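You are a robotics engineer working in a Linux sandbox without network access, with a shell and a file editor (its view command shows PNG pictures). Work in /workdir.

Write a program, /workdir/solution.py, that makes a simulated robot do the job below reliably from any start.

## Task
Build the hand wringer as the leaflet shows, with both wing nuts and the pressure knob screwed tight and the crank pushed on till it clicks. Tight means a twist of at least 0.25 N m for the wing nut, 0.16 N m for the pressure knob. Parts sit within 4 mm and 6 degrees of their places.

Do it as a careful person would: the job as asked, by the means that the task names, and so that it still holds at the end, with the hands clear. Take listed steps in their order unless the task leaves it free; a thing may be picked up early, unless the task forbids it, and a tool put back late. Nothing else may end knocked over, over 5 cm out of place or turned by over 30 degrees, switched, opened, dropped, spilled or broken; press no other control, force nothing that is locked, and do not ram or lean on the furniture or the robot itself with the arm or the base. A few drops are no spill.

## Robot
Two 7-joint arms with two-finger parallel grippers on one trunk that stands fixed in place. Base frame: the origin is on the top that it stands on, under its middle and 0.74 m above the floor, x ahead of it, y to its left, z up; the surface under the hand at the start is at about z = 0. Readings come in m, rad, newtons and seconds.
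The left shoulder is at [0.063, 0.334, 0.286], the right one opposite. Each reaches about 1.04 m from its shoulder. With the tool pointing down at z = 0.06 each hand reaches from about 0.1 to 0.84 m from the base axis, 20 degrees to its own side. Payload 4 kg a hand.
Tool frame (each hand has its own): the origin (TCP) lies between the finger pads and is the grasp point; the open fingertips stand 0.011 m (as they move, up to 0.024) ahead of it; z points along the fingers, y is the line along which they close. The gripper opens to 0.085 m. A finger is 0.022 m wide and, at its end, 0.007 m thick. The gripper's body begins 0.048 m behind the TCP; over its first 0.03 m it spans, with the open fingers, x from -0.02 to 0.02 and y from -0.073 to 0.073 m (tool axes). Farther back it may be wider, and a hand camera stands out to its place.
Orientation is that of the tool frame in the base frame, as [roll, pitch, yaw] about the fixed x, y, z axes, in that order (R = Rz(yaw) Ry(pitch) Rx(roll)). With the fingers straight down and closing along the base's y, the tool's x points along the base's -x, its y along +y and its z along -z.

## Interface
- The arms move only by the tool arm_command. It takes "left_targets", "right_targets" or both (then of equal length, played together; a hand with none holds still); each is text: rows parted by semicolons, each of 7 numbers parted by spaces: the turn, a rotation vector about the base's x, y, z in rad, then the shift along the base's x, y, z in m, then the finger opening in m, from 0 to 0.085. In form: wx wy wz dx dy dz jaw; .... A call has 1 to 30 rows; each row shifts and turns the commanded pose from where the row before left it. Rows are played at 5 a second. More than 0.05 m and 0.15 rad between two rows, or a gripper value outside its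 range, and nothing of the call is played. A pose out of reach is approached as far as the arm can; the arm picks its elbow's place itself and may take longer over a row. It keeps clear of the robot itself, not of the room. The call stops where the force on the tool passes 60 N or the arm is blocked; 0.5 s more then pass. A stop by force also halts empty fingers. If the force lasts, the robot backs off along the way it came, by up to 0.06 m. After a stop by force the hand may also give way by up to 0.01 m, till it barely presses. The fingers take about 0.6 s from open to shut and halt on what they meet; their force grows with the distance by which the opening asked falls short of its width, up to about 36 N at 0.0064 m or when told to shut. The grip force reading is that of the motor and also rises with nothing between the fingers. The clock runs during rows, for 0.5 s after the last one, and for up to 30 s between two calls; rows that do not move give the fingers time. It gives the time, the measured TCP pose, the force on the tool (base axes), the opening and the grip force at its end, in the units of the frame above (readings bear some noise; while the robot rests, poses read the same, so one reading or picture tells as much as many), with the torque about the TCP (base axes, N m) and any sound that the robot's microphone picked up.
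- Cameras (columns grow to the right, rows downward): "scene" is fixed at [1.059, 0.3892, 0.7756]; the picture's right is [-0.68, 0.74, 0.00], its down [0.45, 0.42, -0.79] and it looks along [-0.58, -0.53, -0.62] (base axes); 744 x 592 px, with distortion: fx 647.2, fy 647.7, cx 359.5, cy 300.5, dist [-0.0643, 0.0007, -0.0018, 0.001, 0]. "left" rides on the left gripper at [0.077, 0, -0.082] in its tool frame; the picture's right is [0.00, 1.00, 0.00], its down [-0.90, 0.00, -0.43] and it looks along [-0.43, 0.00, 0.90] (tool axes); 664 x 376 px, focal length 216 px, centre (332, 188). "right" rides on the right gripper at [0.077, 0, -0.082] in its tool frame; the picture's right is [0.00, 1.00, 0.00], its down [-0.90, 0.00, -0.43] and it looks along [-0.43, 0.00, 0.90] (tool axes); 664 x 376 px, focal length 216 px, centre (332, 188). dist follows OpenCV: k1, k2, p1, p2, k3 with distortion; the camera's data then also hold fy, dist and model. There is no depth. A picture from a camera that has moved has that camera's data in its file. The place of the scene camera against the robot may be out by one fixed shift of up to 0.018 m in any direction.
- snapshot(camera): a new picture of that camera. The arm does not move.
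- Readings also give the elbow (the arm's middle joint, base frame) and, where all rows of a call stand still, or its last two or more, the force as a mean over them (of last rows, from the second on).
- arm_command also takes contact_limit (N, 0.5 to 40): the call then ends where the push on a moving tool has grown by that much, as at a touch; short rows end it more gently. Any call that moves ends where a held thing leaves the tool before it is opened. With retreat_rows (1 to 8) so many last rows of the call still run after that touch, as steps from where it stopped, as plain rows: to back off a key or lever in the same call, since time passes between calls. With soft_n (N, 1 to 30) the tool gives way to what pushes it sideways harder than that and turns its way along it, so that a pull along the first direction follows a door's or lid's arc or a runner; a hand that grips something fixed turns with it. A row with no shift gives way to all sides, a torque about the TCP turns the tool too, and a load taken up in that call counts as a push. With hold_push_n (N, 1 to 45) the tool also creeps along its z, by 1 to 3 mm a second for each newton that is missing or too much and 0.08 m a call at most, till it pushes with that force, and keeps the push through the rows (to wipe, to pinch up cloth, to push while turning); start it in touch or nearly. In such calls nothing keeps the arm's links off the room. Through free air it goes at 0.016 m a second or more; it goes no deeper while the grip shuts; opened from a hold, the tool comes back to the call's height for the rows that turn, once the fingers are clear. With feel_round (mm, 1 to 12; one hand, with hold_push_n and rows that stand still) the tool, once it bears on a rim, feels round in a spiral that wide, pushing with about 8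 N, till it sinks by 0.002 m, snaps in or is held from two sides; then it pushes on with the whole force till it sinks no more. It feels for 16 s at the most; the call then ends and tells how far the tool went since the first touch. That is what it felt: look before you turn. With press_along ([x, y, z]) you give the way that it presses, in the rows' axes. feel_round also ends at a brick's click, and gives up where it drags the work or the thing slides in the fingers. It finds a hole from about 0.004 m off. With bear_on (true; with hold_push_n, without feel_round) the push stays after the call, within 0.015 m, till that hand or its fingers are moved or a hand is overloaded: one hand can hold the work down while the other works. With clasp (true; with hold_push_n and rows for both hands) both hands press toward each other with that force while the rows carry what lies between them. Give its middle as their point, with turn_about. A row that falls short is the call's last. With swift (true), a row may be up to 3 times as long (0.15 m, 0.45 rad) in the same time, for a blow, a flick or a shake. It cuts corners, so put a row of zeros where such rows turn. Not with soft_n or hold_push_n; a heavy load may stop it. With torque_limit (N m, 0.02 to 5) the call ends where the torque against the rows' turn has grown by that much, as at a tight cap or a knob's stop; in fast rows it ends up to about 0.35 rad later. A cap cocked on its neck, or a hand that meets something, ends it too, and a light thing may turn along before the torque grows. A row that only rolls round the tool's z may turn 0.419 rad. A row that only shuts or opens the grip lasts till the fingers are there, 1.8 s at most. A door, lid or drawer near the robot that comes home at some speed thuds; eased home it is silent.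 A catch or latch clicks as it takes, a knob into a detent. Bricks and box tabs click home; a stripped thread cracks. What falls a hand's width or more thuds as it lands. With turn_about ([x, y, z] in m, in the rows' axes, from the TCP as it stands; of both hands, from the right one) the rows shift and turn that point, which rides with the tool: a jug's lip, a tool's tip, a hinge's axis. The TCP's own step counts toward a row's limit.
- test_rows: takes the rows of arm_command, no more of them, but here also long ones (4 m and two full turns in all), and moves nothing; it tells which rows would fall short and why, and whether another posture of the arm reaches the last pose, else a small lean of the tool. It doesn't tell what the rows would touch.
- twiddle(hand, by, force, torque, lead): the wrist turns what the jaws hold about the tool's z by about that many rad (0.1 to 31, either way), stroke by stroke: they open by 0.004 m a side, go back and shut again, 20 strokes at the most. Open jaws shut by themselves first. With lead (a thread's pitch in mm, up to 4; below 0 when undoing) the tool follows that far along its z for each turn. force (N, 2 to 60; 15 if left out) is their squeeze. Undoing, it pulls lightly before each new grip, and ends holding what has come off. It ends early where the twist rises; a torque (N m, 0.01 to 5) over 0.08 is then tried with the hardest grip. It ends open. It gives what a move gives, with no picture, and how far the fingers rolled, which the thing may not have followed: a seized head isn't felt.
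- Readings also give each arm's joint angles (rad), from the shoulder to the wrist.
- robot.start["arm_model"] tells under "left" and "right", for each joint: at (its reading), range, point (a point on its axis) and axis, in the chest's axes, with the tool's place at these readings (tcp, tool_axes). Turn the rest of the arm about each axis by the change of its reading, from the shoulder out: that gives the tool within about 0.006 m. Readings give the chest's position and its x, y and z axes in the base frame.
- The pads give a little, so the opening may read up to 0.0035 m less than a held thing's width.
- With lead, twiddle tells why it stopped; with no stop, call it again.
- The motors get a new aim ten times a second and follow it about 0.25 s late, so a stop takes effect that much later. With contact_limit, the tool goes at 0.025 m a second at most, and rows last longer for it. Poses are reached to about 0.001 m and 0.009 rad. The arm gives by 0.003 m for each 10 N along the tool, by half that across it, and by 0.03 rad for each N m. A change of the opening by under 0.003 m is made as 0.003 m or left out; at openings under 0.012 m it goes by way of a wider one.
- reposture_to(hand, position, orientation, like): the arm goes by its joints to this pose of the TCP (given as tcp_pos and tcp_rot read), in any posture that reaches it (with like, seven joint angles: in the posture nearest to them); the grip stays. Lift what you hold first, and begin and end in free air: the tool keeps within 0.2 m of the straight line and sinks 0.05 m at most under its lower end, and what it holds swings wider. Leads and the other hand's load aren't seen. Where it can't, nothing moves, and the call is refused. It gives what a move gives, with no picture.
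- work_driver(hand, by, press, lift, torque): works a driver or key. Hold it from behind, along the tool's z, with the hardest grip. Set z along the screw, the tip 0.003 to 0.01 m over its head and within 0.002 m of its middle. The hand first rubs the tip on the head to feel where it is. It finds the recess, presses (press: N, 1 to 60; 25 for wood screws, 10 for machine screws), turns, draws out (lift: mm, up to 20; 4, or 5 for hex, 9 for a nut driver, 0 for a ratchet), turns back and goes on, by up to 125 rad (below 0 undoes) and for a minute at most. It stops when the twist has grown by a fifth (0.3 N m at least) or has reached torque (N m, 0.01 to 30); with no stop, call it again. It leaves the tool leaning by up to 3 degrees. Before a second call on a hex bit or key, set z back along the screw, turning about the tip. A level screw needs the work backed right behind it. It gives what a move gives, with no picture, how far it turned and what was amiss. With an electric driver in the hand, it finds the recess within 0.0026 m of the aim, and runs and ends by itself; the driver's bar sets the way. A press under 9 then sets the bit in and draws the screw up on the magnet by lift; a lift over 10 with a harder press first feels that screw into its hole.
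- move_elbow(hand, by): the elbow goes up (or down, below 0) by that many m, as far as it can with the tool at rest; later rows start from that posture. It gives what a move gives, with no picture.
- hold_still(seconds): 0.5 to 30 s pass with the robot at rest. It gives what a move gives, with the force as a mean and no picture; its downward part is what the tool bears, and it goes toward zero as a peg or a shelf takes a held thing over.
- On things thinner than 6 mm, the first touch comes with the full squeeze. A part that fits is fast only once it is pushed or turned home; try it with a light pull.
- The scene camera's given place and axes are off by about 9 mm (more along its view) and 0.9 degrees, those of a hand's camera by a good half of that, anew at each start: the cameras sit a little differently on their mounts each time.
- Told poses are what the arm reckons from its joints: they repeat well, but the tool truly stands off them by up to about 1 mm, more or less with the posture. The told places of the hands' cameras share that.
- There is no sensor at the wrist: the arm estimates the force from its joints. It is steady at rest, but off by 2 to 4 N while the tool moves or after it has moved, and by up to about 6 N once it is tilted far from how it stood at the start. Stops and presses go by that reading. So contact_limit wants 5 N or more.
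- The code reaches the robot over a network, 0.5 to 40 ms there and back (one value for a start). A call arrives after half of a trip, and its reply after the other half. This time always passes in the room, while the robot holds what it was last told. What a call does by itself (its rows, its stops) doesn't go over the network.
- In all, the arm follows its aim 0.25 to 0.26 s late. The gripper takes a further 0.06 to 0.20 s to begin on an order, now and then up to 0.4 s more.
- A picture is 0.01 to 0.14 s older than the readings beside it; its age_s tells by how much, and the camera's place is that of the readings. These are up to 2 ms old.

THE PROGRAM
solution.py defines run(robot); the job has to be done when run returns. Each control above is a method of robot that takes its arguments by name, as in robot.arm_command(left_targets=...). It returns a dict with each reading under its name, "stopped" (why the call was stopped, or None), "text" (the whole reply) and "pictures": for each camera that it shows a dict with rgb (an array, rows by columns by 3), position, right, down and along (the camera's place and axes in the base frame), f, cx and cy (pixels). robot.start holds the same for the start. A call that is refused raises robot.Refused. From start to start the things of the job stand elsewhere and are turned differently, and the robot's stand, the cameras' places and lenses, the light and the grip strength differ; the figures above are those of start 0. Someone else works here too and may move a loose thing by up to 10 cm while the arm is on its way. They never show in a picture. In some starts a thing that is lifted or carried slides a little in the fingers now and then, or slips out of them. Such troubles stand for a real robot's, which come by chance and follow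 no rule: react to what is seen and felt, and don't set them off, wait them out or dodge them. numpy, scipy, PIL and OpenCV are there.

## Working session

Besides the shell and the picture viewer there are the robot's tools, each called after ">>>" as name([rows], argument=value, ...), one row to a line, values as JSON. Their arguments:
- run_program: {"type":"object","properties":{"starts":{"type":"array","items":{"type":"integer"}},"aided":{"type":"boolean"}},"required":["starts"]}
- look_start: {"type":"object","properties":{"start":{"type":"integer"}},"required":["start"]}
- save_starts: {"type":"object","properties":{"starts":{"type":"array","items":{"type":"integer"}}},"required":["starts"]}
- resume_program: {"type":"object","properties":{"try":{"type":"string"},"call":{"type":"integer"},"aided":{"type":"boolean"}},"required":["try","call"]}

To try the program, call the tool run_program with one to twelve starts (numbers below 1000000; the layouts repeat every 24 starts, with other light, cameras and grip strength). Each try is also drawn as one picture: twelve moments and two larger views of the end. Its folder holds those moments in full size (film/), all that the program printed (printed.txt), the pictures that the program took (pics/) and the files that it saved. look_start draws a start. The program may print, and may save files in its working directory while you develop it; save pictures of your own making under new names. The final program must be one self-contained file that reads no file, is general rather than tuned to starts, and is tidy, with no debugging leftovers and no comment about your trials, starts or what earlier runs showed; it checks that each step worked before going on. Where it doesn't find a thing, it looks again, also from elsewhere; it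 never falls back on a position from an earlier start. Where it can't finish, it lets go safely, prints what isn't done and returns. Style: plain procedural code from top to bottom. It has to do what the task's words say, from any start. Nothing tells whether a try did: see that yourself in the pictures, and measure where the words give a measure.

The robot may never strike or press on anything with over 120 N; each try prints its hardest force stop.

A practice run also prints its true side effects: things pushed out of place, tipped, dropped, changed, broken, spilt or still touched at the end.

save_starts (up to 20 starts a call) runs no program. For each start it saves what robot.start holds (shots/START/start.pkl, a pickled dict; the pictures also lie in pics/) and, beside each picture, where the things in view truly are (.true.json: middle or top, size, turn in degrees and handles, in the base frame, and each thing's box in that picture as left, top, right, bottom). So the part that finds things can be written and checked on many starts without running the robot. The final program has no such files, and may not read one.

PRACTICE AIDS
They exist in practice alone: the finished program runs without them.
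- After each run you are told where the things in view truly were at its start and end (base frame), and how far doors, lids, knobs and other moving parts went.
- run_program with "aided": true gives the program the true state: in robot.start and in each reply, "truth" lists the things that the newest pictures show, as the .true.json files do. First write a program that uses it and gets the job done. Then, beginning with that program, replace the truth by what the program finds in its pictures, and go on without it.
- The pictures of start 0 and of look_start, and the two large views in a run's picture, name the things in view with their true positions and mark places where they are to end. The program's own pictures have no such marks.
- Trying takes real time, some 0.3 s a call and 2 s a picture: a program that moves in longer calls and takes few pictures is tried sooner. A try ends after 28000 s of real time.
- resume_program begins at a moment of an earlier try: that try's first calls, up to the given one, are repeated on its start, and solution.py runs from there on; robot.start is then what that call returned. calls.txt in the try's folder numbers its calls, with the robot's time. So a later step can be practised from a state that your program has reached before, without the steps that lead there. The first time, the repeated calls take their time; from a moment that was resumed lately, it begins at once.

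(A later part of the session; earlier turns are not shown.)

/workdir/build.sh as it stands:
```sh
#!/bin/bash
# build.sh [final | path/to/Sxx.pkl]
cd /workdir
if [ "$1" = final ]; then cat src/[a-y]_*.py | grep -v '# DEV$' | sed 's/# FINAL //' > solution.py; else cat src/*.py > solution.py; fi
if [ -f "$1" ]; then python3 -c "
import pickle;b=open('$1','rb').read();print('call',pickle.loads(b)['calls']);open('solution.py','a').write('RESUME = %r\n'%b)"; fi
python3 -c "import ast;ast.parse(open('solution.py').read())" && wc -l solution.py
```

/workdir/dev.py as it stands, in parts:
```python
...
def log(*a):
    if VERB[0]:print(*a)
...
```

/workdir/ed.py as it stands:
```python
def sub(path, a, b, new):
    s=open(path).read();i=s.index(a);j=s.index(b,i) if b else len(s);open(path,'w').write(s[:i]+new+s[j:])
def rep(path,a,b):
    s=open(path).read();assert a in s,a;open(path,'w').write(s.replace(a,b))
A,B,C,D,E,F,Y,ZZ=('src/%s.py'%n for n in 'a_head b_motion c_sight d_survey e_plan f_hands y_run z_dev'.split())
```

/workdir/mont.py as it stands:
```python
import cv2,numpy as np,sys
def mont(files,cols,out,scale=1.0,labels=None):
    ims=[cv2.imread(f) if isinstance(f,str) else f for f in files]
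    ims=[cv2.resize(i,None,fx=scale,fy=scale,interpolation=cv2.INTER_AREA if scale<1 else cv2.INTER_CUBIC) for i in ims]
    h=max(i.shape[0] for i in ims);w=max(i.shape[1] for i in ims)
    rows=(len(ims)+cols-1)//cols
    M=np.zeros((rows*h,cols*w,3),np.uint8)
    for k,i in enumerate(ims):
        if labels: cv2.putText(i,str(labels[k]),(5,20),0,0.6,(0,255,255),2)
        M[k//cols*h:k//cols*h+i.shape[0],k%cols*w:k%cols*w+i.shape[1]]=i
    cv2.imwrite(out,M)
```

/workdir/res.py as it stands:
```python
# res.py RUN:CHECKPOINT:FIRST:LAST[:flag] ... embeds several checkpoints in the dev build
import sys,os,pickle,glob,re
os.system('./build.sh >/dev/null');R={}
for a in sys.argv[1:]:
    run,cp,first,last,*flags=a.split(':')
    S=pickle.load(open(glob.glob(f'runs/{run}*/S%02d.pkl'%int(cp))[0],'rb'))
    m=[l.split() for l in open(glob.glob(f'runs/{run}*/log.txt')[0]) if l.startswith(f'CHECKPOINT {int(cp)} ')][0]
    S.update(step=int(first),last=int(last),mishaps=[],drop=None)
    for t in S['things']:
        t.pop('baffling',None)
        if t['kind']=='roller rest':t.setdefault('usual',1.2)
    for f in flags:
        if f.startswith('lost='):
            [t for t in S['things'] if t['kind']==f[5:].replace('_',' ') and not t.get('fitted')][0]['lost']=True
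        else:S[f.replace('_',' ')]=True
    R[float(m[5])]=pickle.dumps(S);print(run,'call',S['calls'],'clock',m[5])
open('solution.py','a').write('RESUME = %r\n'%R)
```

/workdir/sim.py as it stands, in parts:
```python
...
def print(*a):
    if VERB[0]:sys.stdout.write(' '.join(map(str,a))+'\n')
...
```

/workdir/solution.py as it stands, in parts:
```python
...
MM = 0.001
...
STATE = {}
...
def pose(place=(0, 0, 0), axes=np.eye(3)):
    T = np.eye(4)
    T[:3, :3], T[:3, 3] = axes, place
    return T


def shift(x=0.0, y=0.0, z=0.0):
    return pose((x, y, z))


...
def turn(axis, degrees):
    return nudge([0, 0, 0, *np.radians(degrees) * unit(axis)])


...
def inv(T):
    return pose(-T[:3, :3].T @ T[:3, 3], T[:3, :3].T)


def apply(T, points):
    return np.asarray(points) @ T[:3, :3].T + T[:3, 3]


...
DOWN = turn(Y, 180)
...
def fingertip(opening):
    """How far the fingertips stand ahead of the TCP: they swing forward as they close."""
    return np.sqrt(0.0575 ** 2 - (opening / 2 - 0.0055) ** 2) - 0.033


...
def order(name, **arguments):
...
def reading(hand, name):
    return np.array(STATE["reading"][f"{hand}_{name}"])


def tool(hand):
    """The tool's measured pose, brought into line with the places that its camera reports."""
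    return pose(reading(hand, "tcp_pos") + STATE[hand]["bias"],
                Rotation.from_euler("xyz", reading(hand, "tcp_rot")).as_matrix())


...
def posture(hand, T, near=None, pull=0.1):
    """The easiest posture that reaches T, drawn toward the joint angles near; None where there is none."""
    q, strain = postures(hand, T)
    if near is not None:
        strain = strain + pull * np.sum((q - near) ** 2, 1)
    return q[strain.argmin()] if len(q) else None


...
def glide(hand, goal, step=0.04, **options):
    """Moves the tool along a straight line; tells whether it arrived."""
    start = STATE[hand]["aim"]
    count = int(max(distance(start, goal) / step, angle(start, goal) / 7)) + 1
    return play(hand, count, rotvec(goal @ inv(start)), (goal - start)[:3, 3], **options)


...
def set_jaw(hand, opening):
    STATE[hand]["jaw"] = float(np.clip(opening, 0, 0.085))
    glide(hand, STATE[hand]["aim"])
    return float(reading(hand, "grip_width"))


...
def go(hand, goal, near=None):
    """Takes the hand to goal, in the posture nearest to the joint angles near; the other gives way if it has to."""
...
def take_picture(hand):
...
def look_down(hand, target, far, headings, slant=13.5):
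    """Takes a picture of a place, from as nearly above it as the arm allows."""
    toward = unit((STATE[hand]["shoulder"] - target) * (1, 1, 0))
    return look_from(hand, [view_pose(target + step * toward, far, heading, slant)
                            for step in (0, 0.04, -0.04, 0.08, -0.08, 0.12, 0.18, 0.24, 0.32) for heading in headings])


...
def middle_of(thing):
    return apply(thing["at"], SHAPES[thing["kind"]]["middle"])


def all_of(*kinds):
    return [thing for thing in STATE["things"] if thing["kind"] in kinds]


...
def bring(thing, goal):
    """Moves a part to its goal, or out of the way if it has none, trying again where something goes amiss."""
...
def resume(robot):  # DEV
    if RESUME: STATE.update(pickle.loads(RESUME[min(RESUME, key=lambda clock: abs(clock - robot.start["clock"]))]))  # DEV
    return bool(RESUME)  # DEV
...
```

```bash
cd /workdir && cat src/b_motion.py
```

```text
# ---------------------------------------------------------------- the arms

def order(name, **arguments):
    reply = getattr(STATE["robot"], name)(**arguments)
    if "left_tcp_pos" in reply:
        STATE["reading"] = reply
    if any(row.startswith("heard") and ("snap" in row or "click" in row) for row in reply["text"].splitlines()):
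        STATE["clicked"] = True
    STATE["calls"] = STATE.get("calls", 0) + 1; STATE["truth"] = reply.get("truth") or STATE.get("truth")  # DEV
    log(STATE["calls"], name, {k: v for k, v in arguments.items() if "targets" not in k and k not in ("like", "orientation", "position")}, reply.get("clock"), reply["stopped"] or "", *["NOTE " + l for l in reply["text"].splitlines() if not l.startswith(("left_", "right_", "clock", "chest", "right joints", "left joints", "stopped", "stops so far", "hardest press")) and name != "snapshot"])  # DEV
    return reply


def reading(hand, name):
    return np.array(STATE["reading"][f"{hand}_{name}"])


def tool(hand):
    """The tool's measured pose, brought into line with the places that its camera reports."""
    return pose(reading(hand, "tcp_pos") + STATE[hand]["bias"],
                Rotation.from_euler("xyz", reading(hand, "tcp_rot")).as_matrix())


def set_up_arm(hand):
    """Reads the arm as a ball shoulder, a hinge elbow and a ball wrist."""
    start = STATE["reading"]
    model = start["arm_model"][hand]
    shoulder, elbow, wrist, tcp = np.array([*model["point"][1::2], model["tcp"]])
    links = np.array([elbow - shoulder, wrist - elbow, tcp - wrist])
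    signs = np.ones(7)
    signs[::2] = np.sign(np.sum(np.vstack([Z, links]) * model["axis"][::2], 1))
    arm = STATE[hand] = {"shoulder": shoulder + start["chest position"], "lengths": np.linalg.norm(links, axis=1),
                         "signs": signs, "range": np.array(model["range"]), "flange": np.eye(3),
                         "bias": np.zeros(3), "datum": np.zeros(3), "jaw": 0.085, "held": None, "mount": np.eye(4)}
    arm["aim"] = tool(hand)
    arm["flange"] = forward(hand, model["at"])[0][:3, :3].T @ np.array(model["tool_axes"]).T
    arm["parked"] = arm_spine(hand, posture(hand, parking(hand)))
    STATE["things"].append({"kind": "column", "at": pose(arm["shoulder"] * (1, 1, 0))})


def forward(hand, joints):
    """The tool's pose at these joint angles, and the places of shoulder, elbow and wrist."""
    arm = STATE[hand]
    q = arm["signs"] * joints
    axes, places = np.eye(3), [arm["shoulder"]]
    for angles, length in zip(q[:6].reshape(3, 2), arm["lengths"]):
        axes = axes @ Rotation.from_euler("ZY", angles).as_matrix()
        places.append(places[-1] + length * axes[:, 2])
    return pose(places[3], axes @ turn(Z, np.degrees(q[6]))[:3, :3] @ arm["flange"]), np.array(places[:3])


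def aim_link(axes, direction, bend):
    """The two joint angles that point a link along direction, and the link's axes then."""
    d = np.einsum("nji,nj->ni", axes, direction)
    roll, pitch = np.arctan2(bend * d[:, 1], bend * d[:, 0]), bend * np.arccos(d[:, 2].clip(-1, 1))
    return roll, pitch, axes @ Rotation.from_euler("ZY", np.c_[roll, pitch]).as_matrix()


def postures(hand, T):
    """Joint angles that reach T with the elbow raised and the joints off their stops, each with its strain."""
    arm = STATE[hand]
    upper, fore, last = arm["lengths"]
    span = T[:3, 3] - last * T[:3, 2] - arm["shoulder"]
    far = np.linalg.norm(span)
    if not 0.255 < far < upper + fore - 0.012:
        return np.zeros((0, 7)), np.zeros(0)
    swivel, shoulder_bend, wrist_bend = np.array(list(
        itertools.product(np.radians(np.arange(-80, 81, 10)), (1, -1), (1, -1)))).T
    side = unit(np.cross(Z, span))
    ahead = (upper ** 2 - fore ** 2 + far ** 2) / (2 * far)
    elbow = ahead * span / far + np.sqrt(upper ** 2 - ahead ** 2) * (
        np.outer(np.cos(swivel), np.cross(span / far, side)) + np.outer(np.sin(swivel), side))
    q1, q2, axes = aim_link(np.tile(np.eye(3), (len(elbow), 1, 1)), elbow / upper, shoulder_bend)
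    q3, q4, axes = aim_link(axes, (span - elbow) / fore, 1)
    q5, q6, axes = aim_link(axes, np.tile(T[:3, 2], (len(elbow), 1)), wrist_bend)
    rest = np.einsum("nji,j->ni", axes, T[:3, :3] @ arm["flange"][0])
    q = np.c_[q1, q2, q3, q4, q5, q6, np.arctan2(rest[:, 1], rest[:, 0])] * arm["signs"]
    slack = np.minimum(q - arm["range"][:, 0], arm["range"][:, 1] - q)
    strain = (np.sum((0.45 - slack).clip(0) ** 2, 1) * 10 + swivel ** 2 + 0.3 * q[:, 2] ** 2 + 0.15 * q[:, 4] ** 2
              + 20 * (0.65 - np.abs(q6)).clip(0) ** 2 + 2 * (wrist_bend < 0))
    good = np.all(slack > (0.1, 0.1, 0.1, 0.04, 0.1, 0.08, 0.1), 1) & (elbow[:, 2] > -0.02)
    return q[good], strain[good]


def posture(hand, T, near=None, pull=0.1):
    """The easiest posture that reaches T, drawn toward the joint angles near; None where there is none."""
    q, strain = postures(hand, T)
    if near is not None:
        strain = strain + pull * np.sum((q - near) ** 2, 1)
    return q[strain.argmin()] if len(q) else None


def arm_spine(hand, joints):
    """Points along the middle of the upper arm, the forearm and the wrist."""
    T, places = forward(hand, joints)
    places = np.vstack([places, apply(T, (0, 0, -0.12))])
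    return np.vstack([np.linspace(a, b, 10) for a, b in zip(places, places[1:])])


def link_room(hand, joints, other_joints=None):
    """The room that the links have to spare from the top, the tall things, the trunk and the other arm, which is
    parked or at these joint angles."""
    spine, other = arm_spine(hand, joints), other_hand(hand)
    ours, theirs = (np.linspace(STATE[one]["shoulder"] * (1, 1, 0), STATE[one]["shoulder"], 8) for one in (hand, other))
    theirs = np.vstack([theirs, STATE[other]["parked"] if other_joints is None else arm_spine(other, other_joints)])
    around = min([spine[:20, 2].min()] + [depth_in(SHAPES[thing["kind"]], apply(inv(thing["at"]), spine[2:20]), 0.1)
                                          for thing in all_of("frame", "leaflet")]) - 0.065
    return min(around, 3 * around, cdist(spine, np.linspace(0 * Z, 0.9 * Z, 20)).min() - 0.115,
               cdist(spine, theirs).min() - 0.145, cdist(spine[18:], ours).min() - 0.125)


def room_now(hand, joints):
    return link_room(hand, joints, reading(other_hand(hand), "joint angles"))


def other_hand(hand):
    return HANDS[1 - HANDS.index(hand)]


def loose_things(but=()):
    """The things whose places are known and that no hand holds."""
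    but = [*but, *(STATE[hand]["held"]["thing"] for hand in HANDS if STATE[hand]["held"])]
    return [thing for thing in STATE["things"] if not thing.get("lost") and not any(thing is other for other in but)]


def is_clear(shape, T, margin, things):
    """Whether a shape at T keeps the margin from all these things."""
    if not things:
        return True
    ours = T[:3, :3] @ shape["points"].T + T[:3, 3:]
    theirs = np.array([apply(thing["at"], SHAPES[thing["kind"]]["box"]) for thing in things])
    near = np.all((theirs.max(1) > ours.min(1) - margin) & (theirs.min(1) < ours.max(1) + margin), 1)
    return all(clearance(shape, T, SHAPES[thing["kind"]], thing["at"], margin) >= margin
               for thing in itertools.compress(things, near))


def hand_and_load(hand):
    """The shapes that move with a hand, and their poses in its tool frame."""
    held = STATE[hand]["held"]
    if not held:
        return [(hand_model(STATE[hand]["jaw"]), np.eye(4))]
    return [(hand_model(held["width"]), np.eye(4)), (SHAPES[held["thing"]["kind"]], inv(held["at"]))]


def way_clear(hand, poses, margin, floor):
    """Whether the hand and what it holds keep the margin from everything and stay above the floor at these poses."""
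    things, other = loose_things(), other_hand(hand)
    return all(lowest(shape, T @ offset) > floor and is_clear(shape, T @ offset, margin, things)
               and all(clearance(shape, T @ offset, theirs, tool(other) @ B, margin) >= margin
                       for theirs, B in hand_and_load(other))
               for T in poses for shape, offset in hand_and_load(hand))


def line(A, B, step=0.02):
    count = int(max(distance(A, B) / step, angle(A, B) / 8)) + 1
    return [blend(A, B, (i + 1) / count) for i in range(count)]


def after_move(hand, reply, goal):
    """Notes where the hand is aimed now, and where what it holds has got to."""
    arm = STATE[hand]
    arrived = not reply["stopped"] and distance(tool(hand), goal) < 0.005 and angle(tool(hand), goal) < 2.5
    arm["aim"] = goal if arrived else tool(hand)
    log("   ", hand, "off", (tool(hand)[:3, 3] - goal[:3, 3]) / MM, "%.1f" % angle(tool(hand), goal), "q", reading(hand, "joint angles"), "F", reading(hand, "wrist_force"), "T", reading(hand, "ft_torque"), "w %.1f" % (reading(hand, "grip_width") / MM))  # DEV
    for holder in HANDS:
        held = STATE[holder]["held"]
        if held:
            held["thing"]["at"] = STATE[holder]["aim"] @ inv(held["at"])
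            dev_drop(holder)  # DEV
            if reading(holder, "grip_width") < max(held["width"] - 0.0055, held["width"] / 2):
                held["thing"]["lost"], STATE[holder]["held"] = True, None
                raise RuntimeError(f"the {held['thing']['kind']} slipped out of the fingers")
    return arrived


def play(hand, count, rotation, offset, **options):
    """Turns and shifts the tool in so many equal rows; tells whether it arrived."""
    start, count = STATE[hand]["aim"], min(count, 30)
    row = " ".join(f"{value:.6f}" for value in (*rotation / count, *offset / count, STATE[hand]["jaw"]))
    reply = order("arm_command", **{f"{hand}_targets": "; ".join([row] * count)}, **options)
    return after_move(hand, reply, pose(offset) @ about(start[:3, 3], nudge([0, 0, 0, *rotation])) @ start)


def glide(hand, goal, step=0.04, **options):
    """Moves the tool along a straight line; tells whether it arrived."""
    start = STATE[hand]["aim"]
    count = int(max(distance(start, goal) / step, angle(start, goal) / 7)) + 1
    return play(hand, count, rotvec(goal @ inv(start)), (goal - start)[:3, 3], **options)


def roll(hand, radians, ahead=0.0, step=0.17, **options):
    """Turns the tool about the line of its fingers, slowly enough for the wrist alone to follow."""
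    z = STATE[hand]["aim"][:3, 2]
    return play(hand, int(abs(radians) / step) + 1, radians * z, ahead * z, **options)


def set_jaw(hand, opening):
    STATE[hand]["jaw"] = float(np.clip(opening, 0, 0.085))
    glide(hand, STATE[hand]["aim"])
    return float(reading(hand, "grip_width"))


def swing(hand, joints, goal):
    """Moves by the joints to the posture that reaches goal, in stages; tells whether it arrived."""
    start = reading(hand, "joint angles")
    stages = int(np.abs((joints - start) * (1, 1, 1, 1, 1, 1, 0.4)).max() / 0.9) + 1
    for stage in range(1, stages + 1):
        like = start + (joints - start) * stage / stages
        T = goal if stage == stages else forward(hand, like)[0]
        try:
            reply = order("reposture_to", hand=hand, position=(T[:3, 3] - STATE[hand]["bias"]).tolist(), like=like.tolist(),
                          orientation=Rotation.from_matrix(T[:3, :3]).as_euler("xyz").tolist())
        except STATE["robot"].Refused as refusal:
            log("refused", hand, reading(hand, "joint angles"), like, tool(hand)[:3, 3], T[:3, 3], reading(other_hand(hand), "joint angles"), STATE[hand]["held"] and STATE[hand]["held"]["thing"]["kind"])  # DEV
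            return False
        if not after_move(hand, reply, T):
            return False
    return True


def raised(hand, T, joints, give):
    """T and poses ever higher above it to which the hand has a straight way, each with its posture."""
    found, least = [(T, joints)], min(0, room_now(hand, joints) - 0.003) - give
    inward = unit((STATE[hand]["shoulder"] - T[:3, 3]) * (1, 1, 0))
    for rise in (0.05, 0.1, 0.16, 0.23, 0.3):
        for way in (Z, Z + 0.5 * inward, Z - T[:3, 2], Z - 0.5 * inward):
            up = pose(rise * way / way[2].clip(1)) @ T
            q = posture(hand, up, joints, 100)
            if (q is not None and np.abs(q - joints).max() < 1.3 and room_now(hand, q) > least
                    and way_clear(hand, line(T, up, 0.03)[1:], 0.001, 0)):
                found.append((up, q))
                break
    return found


def routes(hand, goal, joints, detours, give):
    """Clear routes to the goal, the shortest first: a straight rise, swings of the joints, a straight way down. The
    links may give up so much of their spare room."""
    here = (STATE[hand]["aim"], reading(hand, "joint angles"))
    least = min(0, room_now(hand, here[1]) - 0.003, room_now(hand, joints) - 0.003) - give

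    def swing_clear(start, end, margin=0.02):
        path = np.linspace(start, end, int(np.abs(end - start).max() / 0.07) + 3)[1:]
        return (all(room_now(hand, q) > least for q in path[::2])
                and way_clear(hand, (forward(hand, q)[0] for q in path[::-1]), margin, STATE["floor"]))

    if swing_clear(here[1], joints):
        yield [here, (goal, joints)]
    pairs = sorted(itertools.product(raised(hand, *here, give), raised(hand, goal, joints, give)),
                   key=lambda pair: 2 * max(pair[0][0][2, 3], pair[1][0][2, 3]) + pair[0][0][2, 3] + pair[1][0][2, 3])
    for first, last in pairs[1:]:
        if swing_clear(first[1], last[1]):
            yield [first, last]
    chance = np.random.default_rng(0)
    for margin in ([0.02] * 150 + [0.01] * 250) * detours:
        first, last = pairs[chance.integers(len(pairs))]
        q = first[1] + (last[1] - first[1]) * chance.random(7) + chance.normal((0, -0.25, 0, 0, 0, 0, 0), 0.3)
        q = q.clip(*(STATE[hand]["range"] + (0.25, -0.25)).T)
        if swing_clear(first[1], q, margin) and swing_clear(q, last[1], margin):
            yield [first, (forward(hand, q)[0], q), last]


def travel(hand, goal, joints=None, detours=True, give=0.0):
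    """Takes the hand to goal through free air; tells whether it got there."""
    arm = STATE[hand]
    joints = posture(hand, goal, reading(hand, "joint angles")) if joints is None else joints
    for failures in range(3 * (joints is not None)):
        route = next(itertools.islice(routes(hand, goal, joints, detours, give), failures, None), None)
        if route is None:
            break
        log("route", hand, [T[:3, 3] for T, _ in route], goal[:3, 3])  # DEV
        if ((route[0][0] is arm["aim"] or glide(hand, route[0][0])) and all(swing(hand, q, T) for T, q in route[1:])
                and (route[-1][0] is goal or glide(hand, goal))):
            return True
    return False


def parking(hand):
    side = np.sign(STATE[hand]["shoulder"][1])
    return pose(STATE[hand]["shoulder"] * (1, 1, 0) + (0.22, 0.2 * side, 0.36)) @ turn(Z, -90 * side) @ DOWN


def go(hand, goal, near=None):
    """Takes the hand to goal, in the posture nearest to the joint angles near; the other gives way if it has to."""
    joints, other = None if near is None else posture(hand, goal, near, 100), other_hand(hand)
    for give in (0, 0.015, 0.03):
        if travel(hand, goal, joints, give=give):
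            return
        if (not STATE[other]["held"] and distance(STATE[other]["aim"], parking(other)) > 0.01
                and travel(other, parking(other), give=give) and travel(hand, goal, joints, give=give)):
            return
    raise RuntimeError(f"the {hand} hand found no way to its goal")


def park(hand):
    """Draws the hand back to its own side, out of the other's way."""
    if distance(STATE[hand]["aim"], parking(hand)) > 0.01:
        go(hand, parking(hand))
```

```bash
cd /workdir && cat t52.py && python3 t52.py 2>&1 | cut -c1-230 | tail -30; cat slips.py; grep -h "TROUBLE" runs/02[0-4]_*/log.txt runs/031_*/log.txt | sort | uniq -c | sort -rn
```

```text
import glob,re
for d in sorted(glob.glob('runs/0[12]*')+glob.glob('runs/03*')):
    try:L=open(d+'/log.txt').read().splitlines()
    except: continue
    for i,l in enumerate(L):
        if l.startswith('PLAN washer') and '24.677' in l:
            seg=[]
            for m in L[i+1:]:
                if m.startswith(('PLAN','CHECKPOINT')):break
                seg.append(m)
            g=[k for k,m in enumerate(seg) if 'gripped' in m]
            if not g:print(d[5:],'no grip');continue
            w=[m.split()[-1] for m in seg[g[0]-3:] if ' off ' in m and m.split()[0]==l.split("'")[1]][:9]
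            F=[re.search(r'F \[(.*?)\]',m)[1].split()[2] for m in seg[g[0]-3:g[0]] if ' off ' in m]
            print(d[5:],' '.join(w),'Fz',F,[m.split('slid')[1][:32] for m in seg if 'held washer' in m][:1],[m[:30] for m in seg if m.startswith(('TROUBLE','DROP'))])
010_start0 36.8 14.0 36.1 36.1 Fz ['0.5', '3.8'] [] []
010_start0 36.1 14.0 36.1 36.1 Fz ['0.', '3.6'] [] []
010_start0 36.1 14.0 36.1 36.1 Fz ['1.1', '4.3'] [] []
010_start0 36.1 14.0 36.1 36.1 Fz ['-0.2', '3.7'] [] []
010_start0 36.1 14.0 36.1 36.1 Fz ['0.6', '2.3'] [] []
010_start0 36.1 14.0 36.1 36.1 Fz ['1.7', '3.6'] [] []
010_start0 36.1 22.1 22.1 14.0 85.1 85.1 85.1 85.1 85.1 Fz ['2.2', '2.8'] [] ['TROUBLE the washer slipped out']
010_start0 no grip
021_start78 36.7 22.1 22.1 22.1 22.1 22.1 22.1 22.1 22.1 Fz ['5.5', '12.3'] [' [-1.526 -0.141 -2.377] 3.8 0.74'] ['TROUBLE the washer slipped out']
021_start78 35.9 21.6 21.6 21.6 21.6 21.6 21.6 21.6 21.6 Fz ['8.', '10.4'] [' [-2.177 -0.321 -2.585] 0.1 0.73'] []
025_start112 36.0 20.5 20.5 20.5 20.5 20.5 20.5 20.5 20.5 Fz ['2.6', '5.8'] [' [-1.253 -0.209 -1.139] 0.1 0.68'] []
025_start114 36.7 21.1 4.3 84.8 84.8 84.8 84.8 84.8 84.8 Fz ['8.7', '12.4'] [] ['TROUBLE the washer slipped out']
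025_start114 36.0 20.4 20.4 20.4 20.4 20.4 20.4 20.4 20.4 Fz ['5.7', '7.1'] [' [ 0.652 -0.08  -3.904] 0.1 0.86'] []
025_start116 36.0 22.0 22.0 22.0 22.0 22.0 22.0 85.3 85.3 Fz ['7.9', '9.9'] [' [ 0.862  0.087 -4.29 ] 0.1 0.75'] ['TROUBLE the washer slipped out']
025_start116 36.9 21.7 21.7 21.7 4.7 84.9 84.9 84.9 84.9 Fz ['7.4', '10.3'] [] ['TROUBLE the washer slipped out']
025_start116 36.0 20.5 20.5 20.5 20.5 20.5 20.5 20.5 20.5 Fz ['3.8', '3.8'] [' [-0.432  0.002 -0.175] 0.0 0.61'] []
025_start119 36.9 21.6 21.6 21.6 21.6 21.6 21.6 21.6 21.6 Fz ['8.5', '11.1'] [' [-1.088  0.039 -3.729] 0.0 0.64'] []
026_start112 36.3 22.0 22.0 22.0 22.0 22.0 22.0 22.0 3.7 Fz ['3.3', '5.2'] [' [ 1.337 -0.022 -4.375] 3.9 0.64'] ['TROUBLE the washer slipped out']
031_start130 no grip
import glob,sys,re
for d in sorted(g for a in sys.argv[1:] for g in glob.glob(f'runs/{a}*')):
    L=open(d+'/log.txt').read().splitlines();t=0;tg=0;last=''
    for i,l in enumerate(L):
        m=re.match(r'\d+ (\w+) (\{.*?\}) ([\d.]+) ?(.*)',l)
        if m:tp,t=t,float(m[3]);last=m[1]+m[2][:22]+' '+m[4][:50]
        if 'gripped' in l:tg=t;g=l.strip()
        if l.startswith('TROUBLE') and 'slipped' in l and not any(x.startswith('DROP') for x in L[i-8:i]):print(d[5:],g,'| %.1f-%.1f s |'%(tp-tg,t-tg),last)
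     20 TROUBLE the wing nut slipped out of the fingers
     15 TROUBLE the upper bearing slipped out of the fingers
     14 TROUBLE the left hand found no way to its goal
      8 TROUBLE the washer slipped out of the fingers
      7 TROUBLE the top bar slipped out of the fingers
      6 TROUBLE the leaf spring slipped out of the fingers
      5 TROUBLE the lower bearing slipped out of the fingers
      4 TROUBLE the upper roller slipped out of the fingers
      4 TROUBLE the right hand found no way to its goal
      4 TROUBLE the pressure knob slipped out of the fingers
      4 TROUBLE the crank slipped out of the fingers
      4 TROUBLE missing ['pressure knob']
      3 TROUBLE the drip pan slipped out of the fingers
      2 TROUBLE the pressure knob didn't go into its place
      2 TROUBLE the feed board slipped out of the fingers
      1 TROUBLE the washer didn't go into its place
      1 TROUBLE the lower roller slipped out of the fingers
      1 TROUBLE the crank didn't click
      1 TROUBLE missing ['wing nut']
```

```bash
cd /workdir && cat exp.sh; cat x1.py | head -30; grep -h "gripped washer" runs/025_*/log.txt runs/026*/log.txt runs/021_start78/log.txt runs/031_*/log.txt | awk '{print $3,$6}' | sort | uniq -c | awk '{printf "%s:%s(%s) ",$2,$3,$1}'; echo; awk '/CHECKPOINT 9 /{f=1} /CHECKPOINT 11 /{f=0} f' runs/031_start130/log.txt | grep -E "^PLAN|^plan|refound|gripped|TROUBLE|seated" | cut -c1-200; grep -h "CHECKPOINT 0 " runs/031*/log.txt
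```

```text
#!/bin/bash
# exp.sh state.pkl experiment.py
cd /workdir; ./build.sh $1 >/dev/null; cat $2 >> solution.py; python3 -c "import ast;ast.parse(open('solution.py').read())"; date
def begin(robot):
    STATE.clear(); STATE.update(robot=robot, reading=robot.start); resume(robot)
    for h in HANDS: STATE[h]["aim"] = tool(h)
def note(tag, hand="right", kind="wing nut", pic=True):
    if pic: take_picture(hand)
    t = [(t["centre"][2], t.get("yaw")) for t in STATE["truth"] if t["name"] == kind and t["centre"][2] > 0.1] if pic else ""
    log("NOTE", tag, "t %.0f" % STATE["reading"]["clock"], t, "z %.1f yaw %.0f" % (tool(hand)[2, 3] / MM, heading_of(tool(hand)[:3, 0])), reading(hand, "joint angles")[[2, 6]], "w %.1f" % (reading(hand, "grip_width") / MM), reading(hand, "gripper_force"), "T", reading(hand, "ft_torque")[2], "F", reading(hand, "wrist_force")[2])
def run(robot):
    begin(robot); h = "right"; STATE[h]["jaw"] = 0.0
    note("start", pic=False)
    home = tool(h); home[2, 3] = 0.2093
    def slip():
        t = [t["yaw"] for t in STATE["truth"] if t["name"] == "wing nut" and t["centre"][2] > 0.1][0]
        return (t - heading_of(tool(h)[:3, 0]) + 90) % 180 - 90
    for k in range(20):
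        if k < 11:
            roll(h, np.pi, 0.0006); note("fwd %d" % k, pic=k in (10,))
        else:
            for j in range(12):
                roll(h, np.pi / 12, 0.0); note("fwd %d.%d" % (k, j))
                if abs(slip()) > 27: break
            if abs(slip()) > 27: break
        set_jaw(h, 0.048)
        roll(h, -np.pi)
        STATE[h]["aim"] = tool(h); glide(h, home)
        set_jaw(h, 0.0)
    for k in range(12):
        if reading(h, "joint angles")[6] < -2.95 or abs(reading(h, "ft_torque")[2]) > 1.5: break
        roll(h, 0.1, 0, 0.05); note("creep %d slip %.0f" % (k, slip()))
20.3:31.4(1) 20.3:32.1(1) 20.3:40.3(1) 20.3:40.9(1) 20.4:29.4(1) 20.4:29.5(1) 20.4:29.8(1) 20.4:34.2(1) 20.4:35.3(1) 20.4:35.7(1) 20.4:36.0(1) 20.4:39.8(1) 20.4:43.8(1) 20.4:44.0(1) 20.5:32.1(2) 20.5:34.6(2) 20.5:36.8(1) 20.5:43.8(1) 21.1:29.2(1) 21.2:28.4(1) 21.2:29.1(1) 21.2:32.6(1) 21.2:32.7(1) 21.3:43.8(1) 21.3:43.9(1) 21.6:39.0(1) 21.6:39.1(1) 21.6:43.0(1) 21.6:43.4(1) 21.7:36.2(1) 21.7:37.0(1) 21.7:43.4(1) 21.7:44.4(1) 22.0:36.7(2) 22.0:41.3(1) 22.0:42.3(1) 22.1:41.8(1) 22.1:42.5(1) 22.1:42.9(1) 
plan washer 16 16
PLAN washer [('right', 0.0, 0.0), ('right', 1.2, 0.004)]  [ 0.  0. -1.] [ 0.     0.    20.977] 
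refound washer 1.91 moved [-0.122 -0.396 -0.175] 1.4 low 15.7
  gripped washer 20.5 of 22.2 34.6
  seated washer [0.986 0.198 0.555] 0.1 0.83
plan washer 12 32
PLAN washer [('right', 1.0, 0.0), ('right', 1.0, 0.0)]  [ 0.  0. -1.] [ 0.     0.    24.677] 
refound washer 1.91 moved [ -3.011 -10.768  10.127] 1.1 low 16.1
plan washer 32 32
PLAN washer [('right', 0.0, 0.0), ('right', 1.2, 0.004)]  [ 0.  0. -1.] [ 0.     0.    20.977] 
refound washer 1.93 moved [-0.182  0.046  0.053] 0.6 low 16.2
  gripped washer 20.5 of 22.2 34.6
  seated washer [0.223 0.291 0.418] 0.1 0.82
CHECKPOINT 0 calls 46 clock 107.5 cpu 73
CHECKPOINT 0 calls 44 clock 99.6 cpu 74
CHECKPOINT 0 calls 44 clock 100.2 cpu 72
CHECKPOINT 0 calls 44 clock 110.5 cpu 73
CHECKPOINT 0 calls 159 clock 315.8 cpu 90
CHECKPOINT 0 calls 43 clock 99.5 cpu 78
CHECKPOINT 0 calls 44 clock 99.9 cpu 76
CHECKPOINT 0 calls 44 clock 105.4 cpu 71
CHECKPOINT 0 calls 45 clock 99.3 cpu 67
CHECKPOINT 0 calls 44 clock 101.3 cpu 73
CHECKPOINT 0 calls 44 clock 98.5 cpu 72
CHECKPOINT 0 calls 44 clock 99.2 cpu 73
```

```bash
cd /workdir && python3 - <<'E'
from ed import *
rep(B,'''def swing(hand, joints, goal):''','''def roll_pitch_yaw(T):
    yaw = np.arctan2(T[1, 0], T[0, 0])
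    rest = turn(Z, -np.degrees(yaw)) @ T
    return [float(np.arctan2(-rest[1, 2], rest[1, 1])), float(np.arctan2(-rest[2, 0], rest[0, 0])), float(yaw)]


def swing(hand, joints, goal):''')
rep(B,'''orientation=Rotation.from_matrix(T[:3, :3]).as_euler("xyz").tolist())''','''orientation=roll_pitch_yaw(T))''')
E
python3 - <<'E'
from dev import *
for R in list(Rotation.random(200,random_state=1).as_matrix())+[(turn(Z,33)@turn(Y,90)@turn(X,20))[:3,:3],DOWN[:3,:3]]:
    assert np.abs(Rotation.from_euler('xyz',roll_pitch_yaw(pose(axes=R))).as_matrix()-R).max()<1e-9
print('ok')
E
cat > x2.py <<'E'
def true_washer(h):
    take_picture(h)
    ws=[t for t in STATE["truth"] if t["name"].endswith("washer")]
    w=min(ws,key=lambda t:np.linalg.norm(t["centre"]-tool(h)[:3,3]))
    return apply(inv(tool(h)),w["centre"])/MM, w["centre"], w.get("tilt")
def run(robot):
    STATE.clear(); STATE.update(robot=robot, reading=robot.start); resume(robot); STATE["began"]=1e9
    thing=all_of("washer")[0]
    bring(thing,None); h="right"
    take_picture(h)
    for trial,(gap,press,jaw) in enumerate(TRIALS):
        look_down(h,middle_of(thing),0.17,(90,0,180))
        c=min((t["centre"] for t in STATE["truth"] if t["name"].endswith("washer")),key=lambda c:np.linalg.norm(c-middle_of(thing)))
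        thing["at"]=pose(c*(1,1,0)); thing["lost"]=False
        end=pose(c*(1,1,0)+fingertip(0.0222+2*gap*MM)*Z)@turn(Z,0)@DOWN
        set_jaw(h,0.0222+2*gap*MM); go(h,end@shift(z=-0.02))
        glide(h,end@shift(z=-0.003)); f0=reading(h,"wrist_force")[2]
        glide(h,end@shift(z=press*MM),0.002); f1=reading(h,"wrist_force")[2]; z1=(tool(h)-end)[2,3]/MM
        w=set_jaw(h,jaw*MM)/MM; f2=reading(h,"wrist_force")[2]; g=reading(h,"gripper_force"); z2=(tool(h)-end)[2,3]/MM
        glide(h,end@shift(z=-0.04),0.015); w2=reading(h,"grip_width")/MM
        a=true_washer(h)
        up=shift(z=0.1)@end
        glide(h,up); swing(h,posture(h,up@turn(Z,50),reading(h,"joint angles"),100),up@turn(Z,50)); glide(h,end@shift(z=-0.04))
        b=true_washer(h)
        log("NOTE gap",gap,"press",press,"jaw",jaw,"| z %.1f %.1f F %.1f %.1f %.1f w %.1f %.1f %.1f g %.0f"%(z1,z2,f0,f1,f2,w,w2,reading(h,"grip_width")/MM,g),"in tool",a[0].round(1),b[0].round(1),a[2],b[2])
        glide(h,end@shift(z=-0.002),0.01); set_jaw(h,0.036); glide(h,end@shift(z=-0.06))
TRIALS=[(g,p,j) for g in (3.5,7) for p in (-1,0,1,2,4) for j in (4,)]+[(3.5,0.5,19),(3.5,0.5,18),(3.5,0.5,0),(3.5,2,19),(3.5,-.5,4),(3.5,0.5,4)]
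E
python3 res.py 031_start124:0:0:0 && cat x2.py >> solution.py
```

```text
ok
031_start124 call 46 clock 107.5
```

>>> resume_program(try="031_start124", call=46, aided=true)

```text
start 124: the program crashed; ended at 172 s after 22 calls; force stops 0; side effects: none; picture: runs/032_start124/film.png
truly, at the start (base frame, m): drip pan middle [0.198, 0.255, 0.011], turned 102.0 degrees; lower bearing middle [0.455, -0.371, 0.013], turned -114.0 degrees; upper bearing middle [0.378, -0.375, 0.013], turned 76.0 degrees; lower bearing middle [0.461, -0.125, 0.013], turned -30.0 degrees; upper bearing middle [0.552, -0.292, 0.013], turned 50.0 degrees; lower roller middle [0.415, -0.442, 0.026], turned 90.0 degrees; upper roller middle [0.433, -0.522, 0.026], turned 90.0 degrees; leaf spring middle [0.482, 0.275, 0.01], turned -10.0 degrees; top bar middle [0.423, -0.645, 0.01], turned -11.0 degrees; wringer washer middle [0.538, -0.172, 0.017], turned 90.0 degrees; wringer washer middle [0.538, -0.118, 0.017], turned 90.0 degrees; feed board middle [0.359, 0.056, 0.006], turned 170.0 degrees; wing nut middle [0.518, -0.362, 0.011], turned -94.0 degrees; wing nut middle [0.456, -0.266, 0.011], turned -102.0 degrees; pressure knob middle [0.372, -0.027, 0.017], turned 170.0 degrees; wringer crank middle [0.518, 0.148, 0.012], turned -14.0 degrees
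truly, at the end (base frame, m): drip pan middle [0.198, 0.255, 0.011], turned 102.0 degrees; lower bearing middle [0.455, -0.371, 0.013], turned -114.0 degrees; upper bearing middle [0.378, -0.375, 0.013], turned 76.0 degrees; lower bearing middle [0.461, -0.125, 0.013], turned -30.0 degrees; upper bearing middle [0.552, -0.292, 0.013], turned 50.0 degrees; lower roller middle [0.415, -0.442, 0.026], turned 90.0 degrees; upper roller middle [0.433, -0.522, 0.026], turned 90.0 degrees; leaf spring middle [0.482, 0.275, 0.01], turned -10.0 degrees; top bar middle [0.423, -0.645, 0.01], turned -11.0 degrees; wringer washer middle [0.538, -0.172, 0.017], turned 90.0 degrees; wringer washer middle [0.421, 0.161, 0.001], turned -67.0 degrees; feed board middle [0.359, 0.056, 0.006], turned 170.0 degrees; wing nut middle [0.518, -0.362, 0.011], turned -94.0 degrees; wing nut middle [0.456, -0.266, 0.011], turned -102.0 degrees; pressure knob middle [0.372, -0.027, 0.017], turned 170.0 degrees; wringer crank middle [0.518, 0.148, 0.012], turned -14.0 degrees
Traceback (most recent call last):
  File "solution.py", line 2495, in run
    thing["at"]=pose(c*(1,1,0)); thing["lost"]=False
                     ~^~~~~~~~
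TypeError: can't multiply sequence by non-int of type 'tuple'
```

```bash
cd /workdir && d=$(ls -d runs/* | tail -1); echo $d; grep "^NOTE" $d/log.txt | cut -c1-200
```

```text
runs/032_start124
```

```bash
cd /workdir && sed -i 's/c=min((t\["centre"\] for/c=min((np.array(t["centre"]) for/' x2.py && python3 res.py 031_start124:0:0:0 && cat x2.py >> solution.py
```

```text
031_start124 call 46 clock 107.5
```

>>> resume_program(try="031_start124", call=46, aided=true)

```text
start 124: the program ran to its end; ended at 889 s after 350 calls; force stops 0; side effects: none; picture: runs/033_start124/film.png
truly, at the start (base frame, m): drip pan middle [0.198, 0.255, 0.011], turned 102.0 degrees; lower bearing middle [0.455, -0.371, 0.013], turned -114.0 degrees; upper bearing middle [0.378, -0.375, 0.013], turned 76.0 degrees; lower bearing middle [0.461, -0.125, 0.013], turned -30.0 degrees; upper bearing middle [0.552, -0.292, 0.013], turned 50.0 degrees; lower roller middle [0.415, -0.442, 0.026], turned 90.0 degrees; upper roller middle [0.433, -0.522, 0.026], turned 90.0 degrees; leaf spring middle [0.482, 0.275, 0.01], turned -10.0 degrees; top bar middle [0.423, -0.645, 0.01], turned -11.0 degrees; wringer washer middle [0.538, -0.172, 0.017], turned 90.0 degrees; wringer washer middle [0.538, -0.118, 0.017], turned 90.0 degrees; feed board middle [0.359, 0.056, 0.006], turned 170.0 degrees; wing nut middle [0.518, -0.362, 0.011], turned -94.0 degrees; wing nut middle [0.456, -0.266, 0.011], turned -102.0 degrees; pressure knob middle [0.372, -0.027, 0.017], turned 170.0 degrees; wringer crank middle [0.518, 0.148, 0.012], turned -14.0 degrees
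truly, at the end (base frame, m):
```

```bash
cd /workdir && d=$(ls -d runs/* | tail -1); echo $d; grep "^NOTE" $d/log.txt | cut -c1-200
```

```text
runs/033_start124
NOTE gap 3.5 press -1 jaw 4 | z 1.0 1.7 F -1.8 -1.1 3.1 w 3.6 3.6 3.6 g 1 in tool [-0.1  0.9 62.6] [-0.   0.9 63. ] 0 0
NOTE gap 3.5 press 0 jaw 4 | z -0.2 1.7 F 0.0 1.1 4.2 w 4.4 4.4 4.4 g 0 in tool [ 0.1  1.2 62.4] [-0.3  1.1 62.2] 0 0
NOTE gap 3.5 press 1 jaw 4 | z -1.0 1.3 F -1.4 -0.8 2.7 w 4.4 4.4 4.4 g 0 in tool [ 0.4  8.3 62.9] [-0.2  8.3 62.2] 0 0
NOTE gap 3.5 press 2 jaw 4 | z -1.6 -0.8 F 0.0 1.9 3.4 w 20.4 4.0 4.0 g 44 in tool [-0.5  1.3 62.4] [ 0.2  1.1 61.5] 0 0
NOTE gap 3.5 press 4 jaw 4 | z -1.7 -1.3 F 1.5 5.4 5.8 w 3.6 3.6 3.6 g 0 in tool [-0.3  0.2 62.4] [ 0.4 -0.3 61.9] 0 0
NOTE gap 7 press -1 jaw 4 | z 0.5 0.4 F 0.2 0.4 0.4 w 3.6 3.6 3.6 g 0 in tool [ 0.6  0.8 62.2] [-0.1 -0.3 61.8] 0 0
NOTE gap 7 press 0 jaw 4 | z 0.8 0.8 F 1.3 1.4 0.6 w 3.2 3.2 3.2 g 0 in tool [-0.   0.6 62.7] [ 0.3  0.3 61.8] 0 0
NOTE gap 7 press 1 jaw 4 | z -1.4 -0.4 F -1.0 -0.5 1.0 w 4.4 4.8 4.8 g 0 in tool [-0.1  0.1 62.9] [-0.1  0.3 62.1] 0 0
NOTE gap 7 press 2 jaw 4 | z -1.4 -0.3 F -0.3 2.3 3.9 w 3.2 3.6 3.6 g 0 in tool [ 0.4  0.1 61.6] [ 0.9 -0.1 61.8] 0 0
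NOTE gap 7 press 4 jaw 4 | z -1.6 -0.2 F -1.0 5.3 6.2 w 2.8 3.2 3.2 g 0 in tool [-0.2  0.6 61.2] [-0.2  0.1 61.7] 0 0
NOTE gap 3.5 press 0.5 jaw 19 | z -1.4 -1.2 F 1.5 0.9 0.8 w 19.2 19.2 18.8 g 0 in tool [ 0.4  0.1 62.7] [ 0.3  0.6 62.5] 0 0
NOTE gap 3.5 press 0.5 jaw 18 | z -1.3 -1.1 F -0.1 -0.4 -0.2 w 18.0 18.0 18.0 g 0 in tool [ 0.  -0.4 62.5] [ 0.4  0.6 63.3] 0 0
NOTE gap 3.5 press 0.5 jaw 0 | z -0.7 -0.8 F 0.3 1.4 1.4 w 0.0 0.0 0.0 g 35 in tool [ 0.5  0.3 62.5] [ 0.6 -0.  62.8] 0 0
NOTE gap 3.5 press 2 jaw 19 | z -1.6 -1.0 F 1.8 1.8 3.6 w 18.8 18.8 18.8 g 0 in tool [ 0.2  0.5 62.5] [-0.1  0.4 61.8] 0 0
NOTE gap 3.5 press -0.5 jaw 4 | z 0.5 0.4 F 0.0 -0.1 -0.5 w 4.0 4.0 4.0 g 0 in tool [-0.2  0.7 63.3] [ 0.4 -0.2 62.9] 0 0
NOTE gap 3.5 press 0.5 jaw 4 | z -0.9 -1.0 F -1.0 -0.3 -0.4 w 4.0 4.0 4.0 g 0 in tool [ 1.  -0.2 63.5] [-0.  -0.1 62.5] 0 0
```

```bash
cd /workdir && cat > x2.py <<'E'
def true_washer(h):
    take_picture(h)
    ws=[t for t in STATE["truth"] if t["name"].endswith("washer")]
    w=min(ws,key=lambda t:np.linalg.norm(t["centre"]-tool(h)[:3,3]))
    return apply(inv(tool(h)),w["centre"])/MM, np.array(w["centre"]), w.get("tilt"), w.get("yaw"), w.get("size")
def run(robot):
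    STATE.clear(); STATE.update(robot=robot, reading=robot.start); resume(robot); STATE["began"]=1e9
    thing=all_of("washer")[0]
    bring(thing,None); h="right"; thing["lost"]=True
    a=true_washer(h); log("NOTE",a)
    go(h,pose(a[1]+0.06*Z)@DOWN)
    for trial,(gap,press,jaw,tilt,slow) in enumerate(TRIALS):
        c=a[1]
        end=pose(c*(1,1,0))@turn(Y,tilt)@shift(-0.011*np.sign(tilt),0,fingertip(0.0222+2*gap*MM))@DOWN
        STATE[h]["jaw"]=0.0222+2*gap*MM; glide(h,shift(z=0.02)@end)
        f0=reading(h,"wrist_force")[2]
        glide(h,shift(z=-press*MM)@end,0.006); f1=reading(h,"wrist_force")[2]; z1=(tool(h)-end)[2,3]/MM
        if slow:
            order("arm_command",right_targets="; ".join("0 0 0 0 0 0 %.4f"%j for j in np.arange(0.0222+2*gap*MM-0.0031,max(jaw*MM,0.016),-0.0031)))
        w=set_jaw(h,jaw*MM)/MM; f2=reading(h,"wrist_force")[2]; g=reading(h,"gripper_force"); z2=(tool(h)-end)[2,3]/MM
        glide(h,shift(z=0.02)@end,0.008); w2=reading(h,"grip_width")/MM
        yaw=a[3];a=true_washer(h)
        log("NOTE gap",gap,"press",press,"jaw",jaw,"tilt",tilt,"slow",slow,"yaw",yaw,"| z %.1f %.1f F %.1f %.1f %.1f w %.1f %.1f g %.0f"%(z1,z2,f0,f1,f2,w,w2,g),"in tool",a[0].round(1),a[2],"HELD" if a[1][2]>0.01 else "")
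        if a[1][2]>0.01:
            glide(h,shift(z=-0.001)@end,0.01); set_jaw(h,0.034)
TRIALS=[(g,p,j,0,0) for p in (2.5,5,8,11) for g in (2,7) for j in (4,19)]+[(5,p,j,0,1) for p in (2.5,5,8) for j in (4,19)]+[(3.5,p,j,t,0) for t in (10,25,45) for p in (2.5,6) for j in (4,19)]
E
python3 res.py 031_start124:0:0:0 && cat x2.py >> solution.py
```

```text
031_start124 call 46 clock 107.5
```

>>> resume_program(try="031_start124", call=46, aided=true)

```text
start 124: the program ran to its end; ended at 331 s after 198 calls; force stops 0; side effects: none; picture: runs/034_start124/film.png
truly, at the start (base frame, m): drip pan middle [0.198, 0.255, 0.011], turned 102.0 degrees; lower bearing middle [0.455, -0.371, 0.013], turned -114.0 degrees; upper bearing middle [0.378, -0.375, 0.013], turned 76.0 degrees; lower bearing middle [0.461, -0.125, 0.013], turned -30.0 degrees; upper bearing middle [0.552, -0.292, 0.013], turned 50.0 degrees; lower roller middle [0.415, -0.442, 0.026], turned 90.0 degrees; upper roller middle [0.433, -0.522, 0.026], turned 90.0 degrees; leaf spring middle [0.482, 0.275, 0.01], turned -10.0 degrees; top bar middle [0.423, -0.645, 0.01], turned -11.0 degrees; wringer washer middle [0.538, -0.172, 0.017], turned 90.0 degrees; wringer washer middle [0.538, -0.118, 0.017], turned 90.0 degrees; feed board middle [0.359, 0.056, 0.006], turned 170.0 degrees; wing nut middle [0.518, -0.362, 0.011], turned -94.0 degrees; wing nut middle [0.456, -0.266, 0.011], turned -102.0 degrees; pressure knob middle [0.372, -0.027, 0.017], turned 170.0 degrees; wringer crank middle [0.518, 0.148, 0.012], turned -14.0 degrees
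truly, at the end (base frame, m): drip pan middle [0.198, 0.255, 0.011], turned 102.0 degrees; lower bearing middle [0.455, -0.371, 0.013], turned -114.0 degrees; upper bearing middle [0.378, -0.375, 0.013], turned 76.0 degrees; lower bearing middle [0.461, -0.125, 0.013], turned -30.0 degrees; upper bearing middle [0.552, -0.292, 0.013], turned 50.0 degrees; lower roller middle [0.415, -0.442, 0.026], turned 90.0 degrees; upper roller middle [0.433, -0.522, 0.026], turned 90.0 degrees; leaf spring middle [0.496, 0.193, 0.01], turned 19.0 degrees; top bar middle [0.423, -0.645, 0.01], turned -11.0 degrees; wringer washer middle [0.538, -0.172, 0.017], turned 90.0 degrees; wringer washer middle [0.438, 0.151, 0.001], turned -49.0 degrees; feed board middle [0.359, 0.056, 0.006], turned 170.0 degrees; wing nut middle [0.518, -0.362, 0.011], turned -94.0 degrees; wing nut middle [0.456, -0.266, 0.011], turned -102.0 degrees; pressure knob middle [0.372, -0.027, 0.017], turned 170.0 degrees; wringer crank middle [0.521, 0.141, 0.012], turned -5.0 degrees
```

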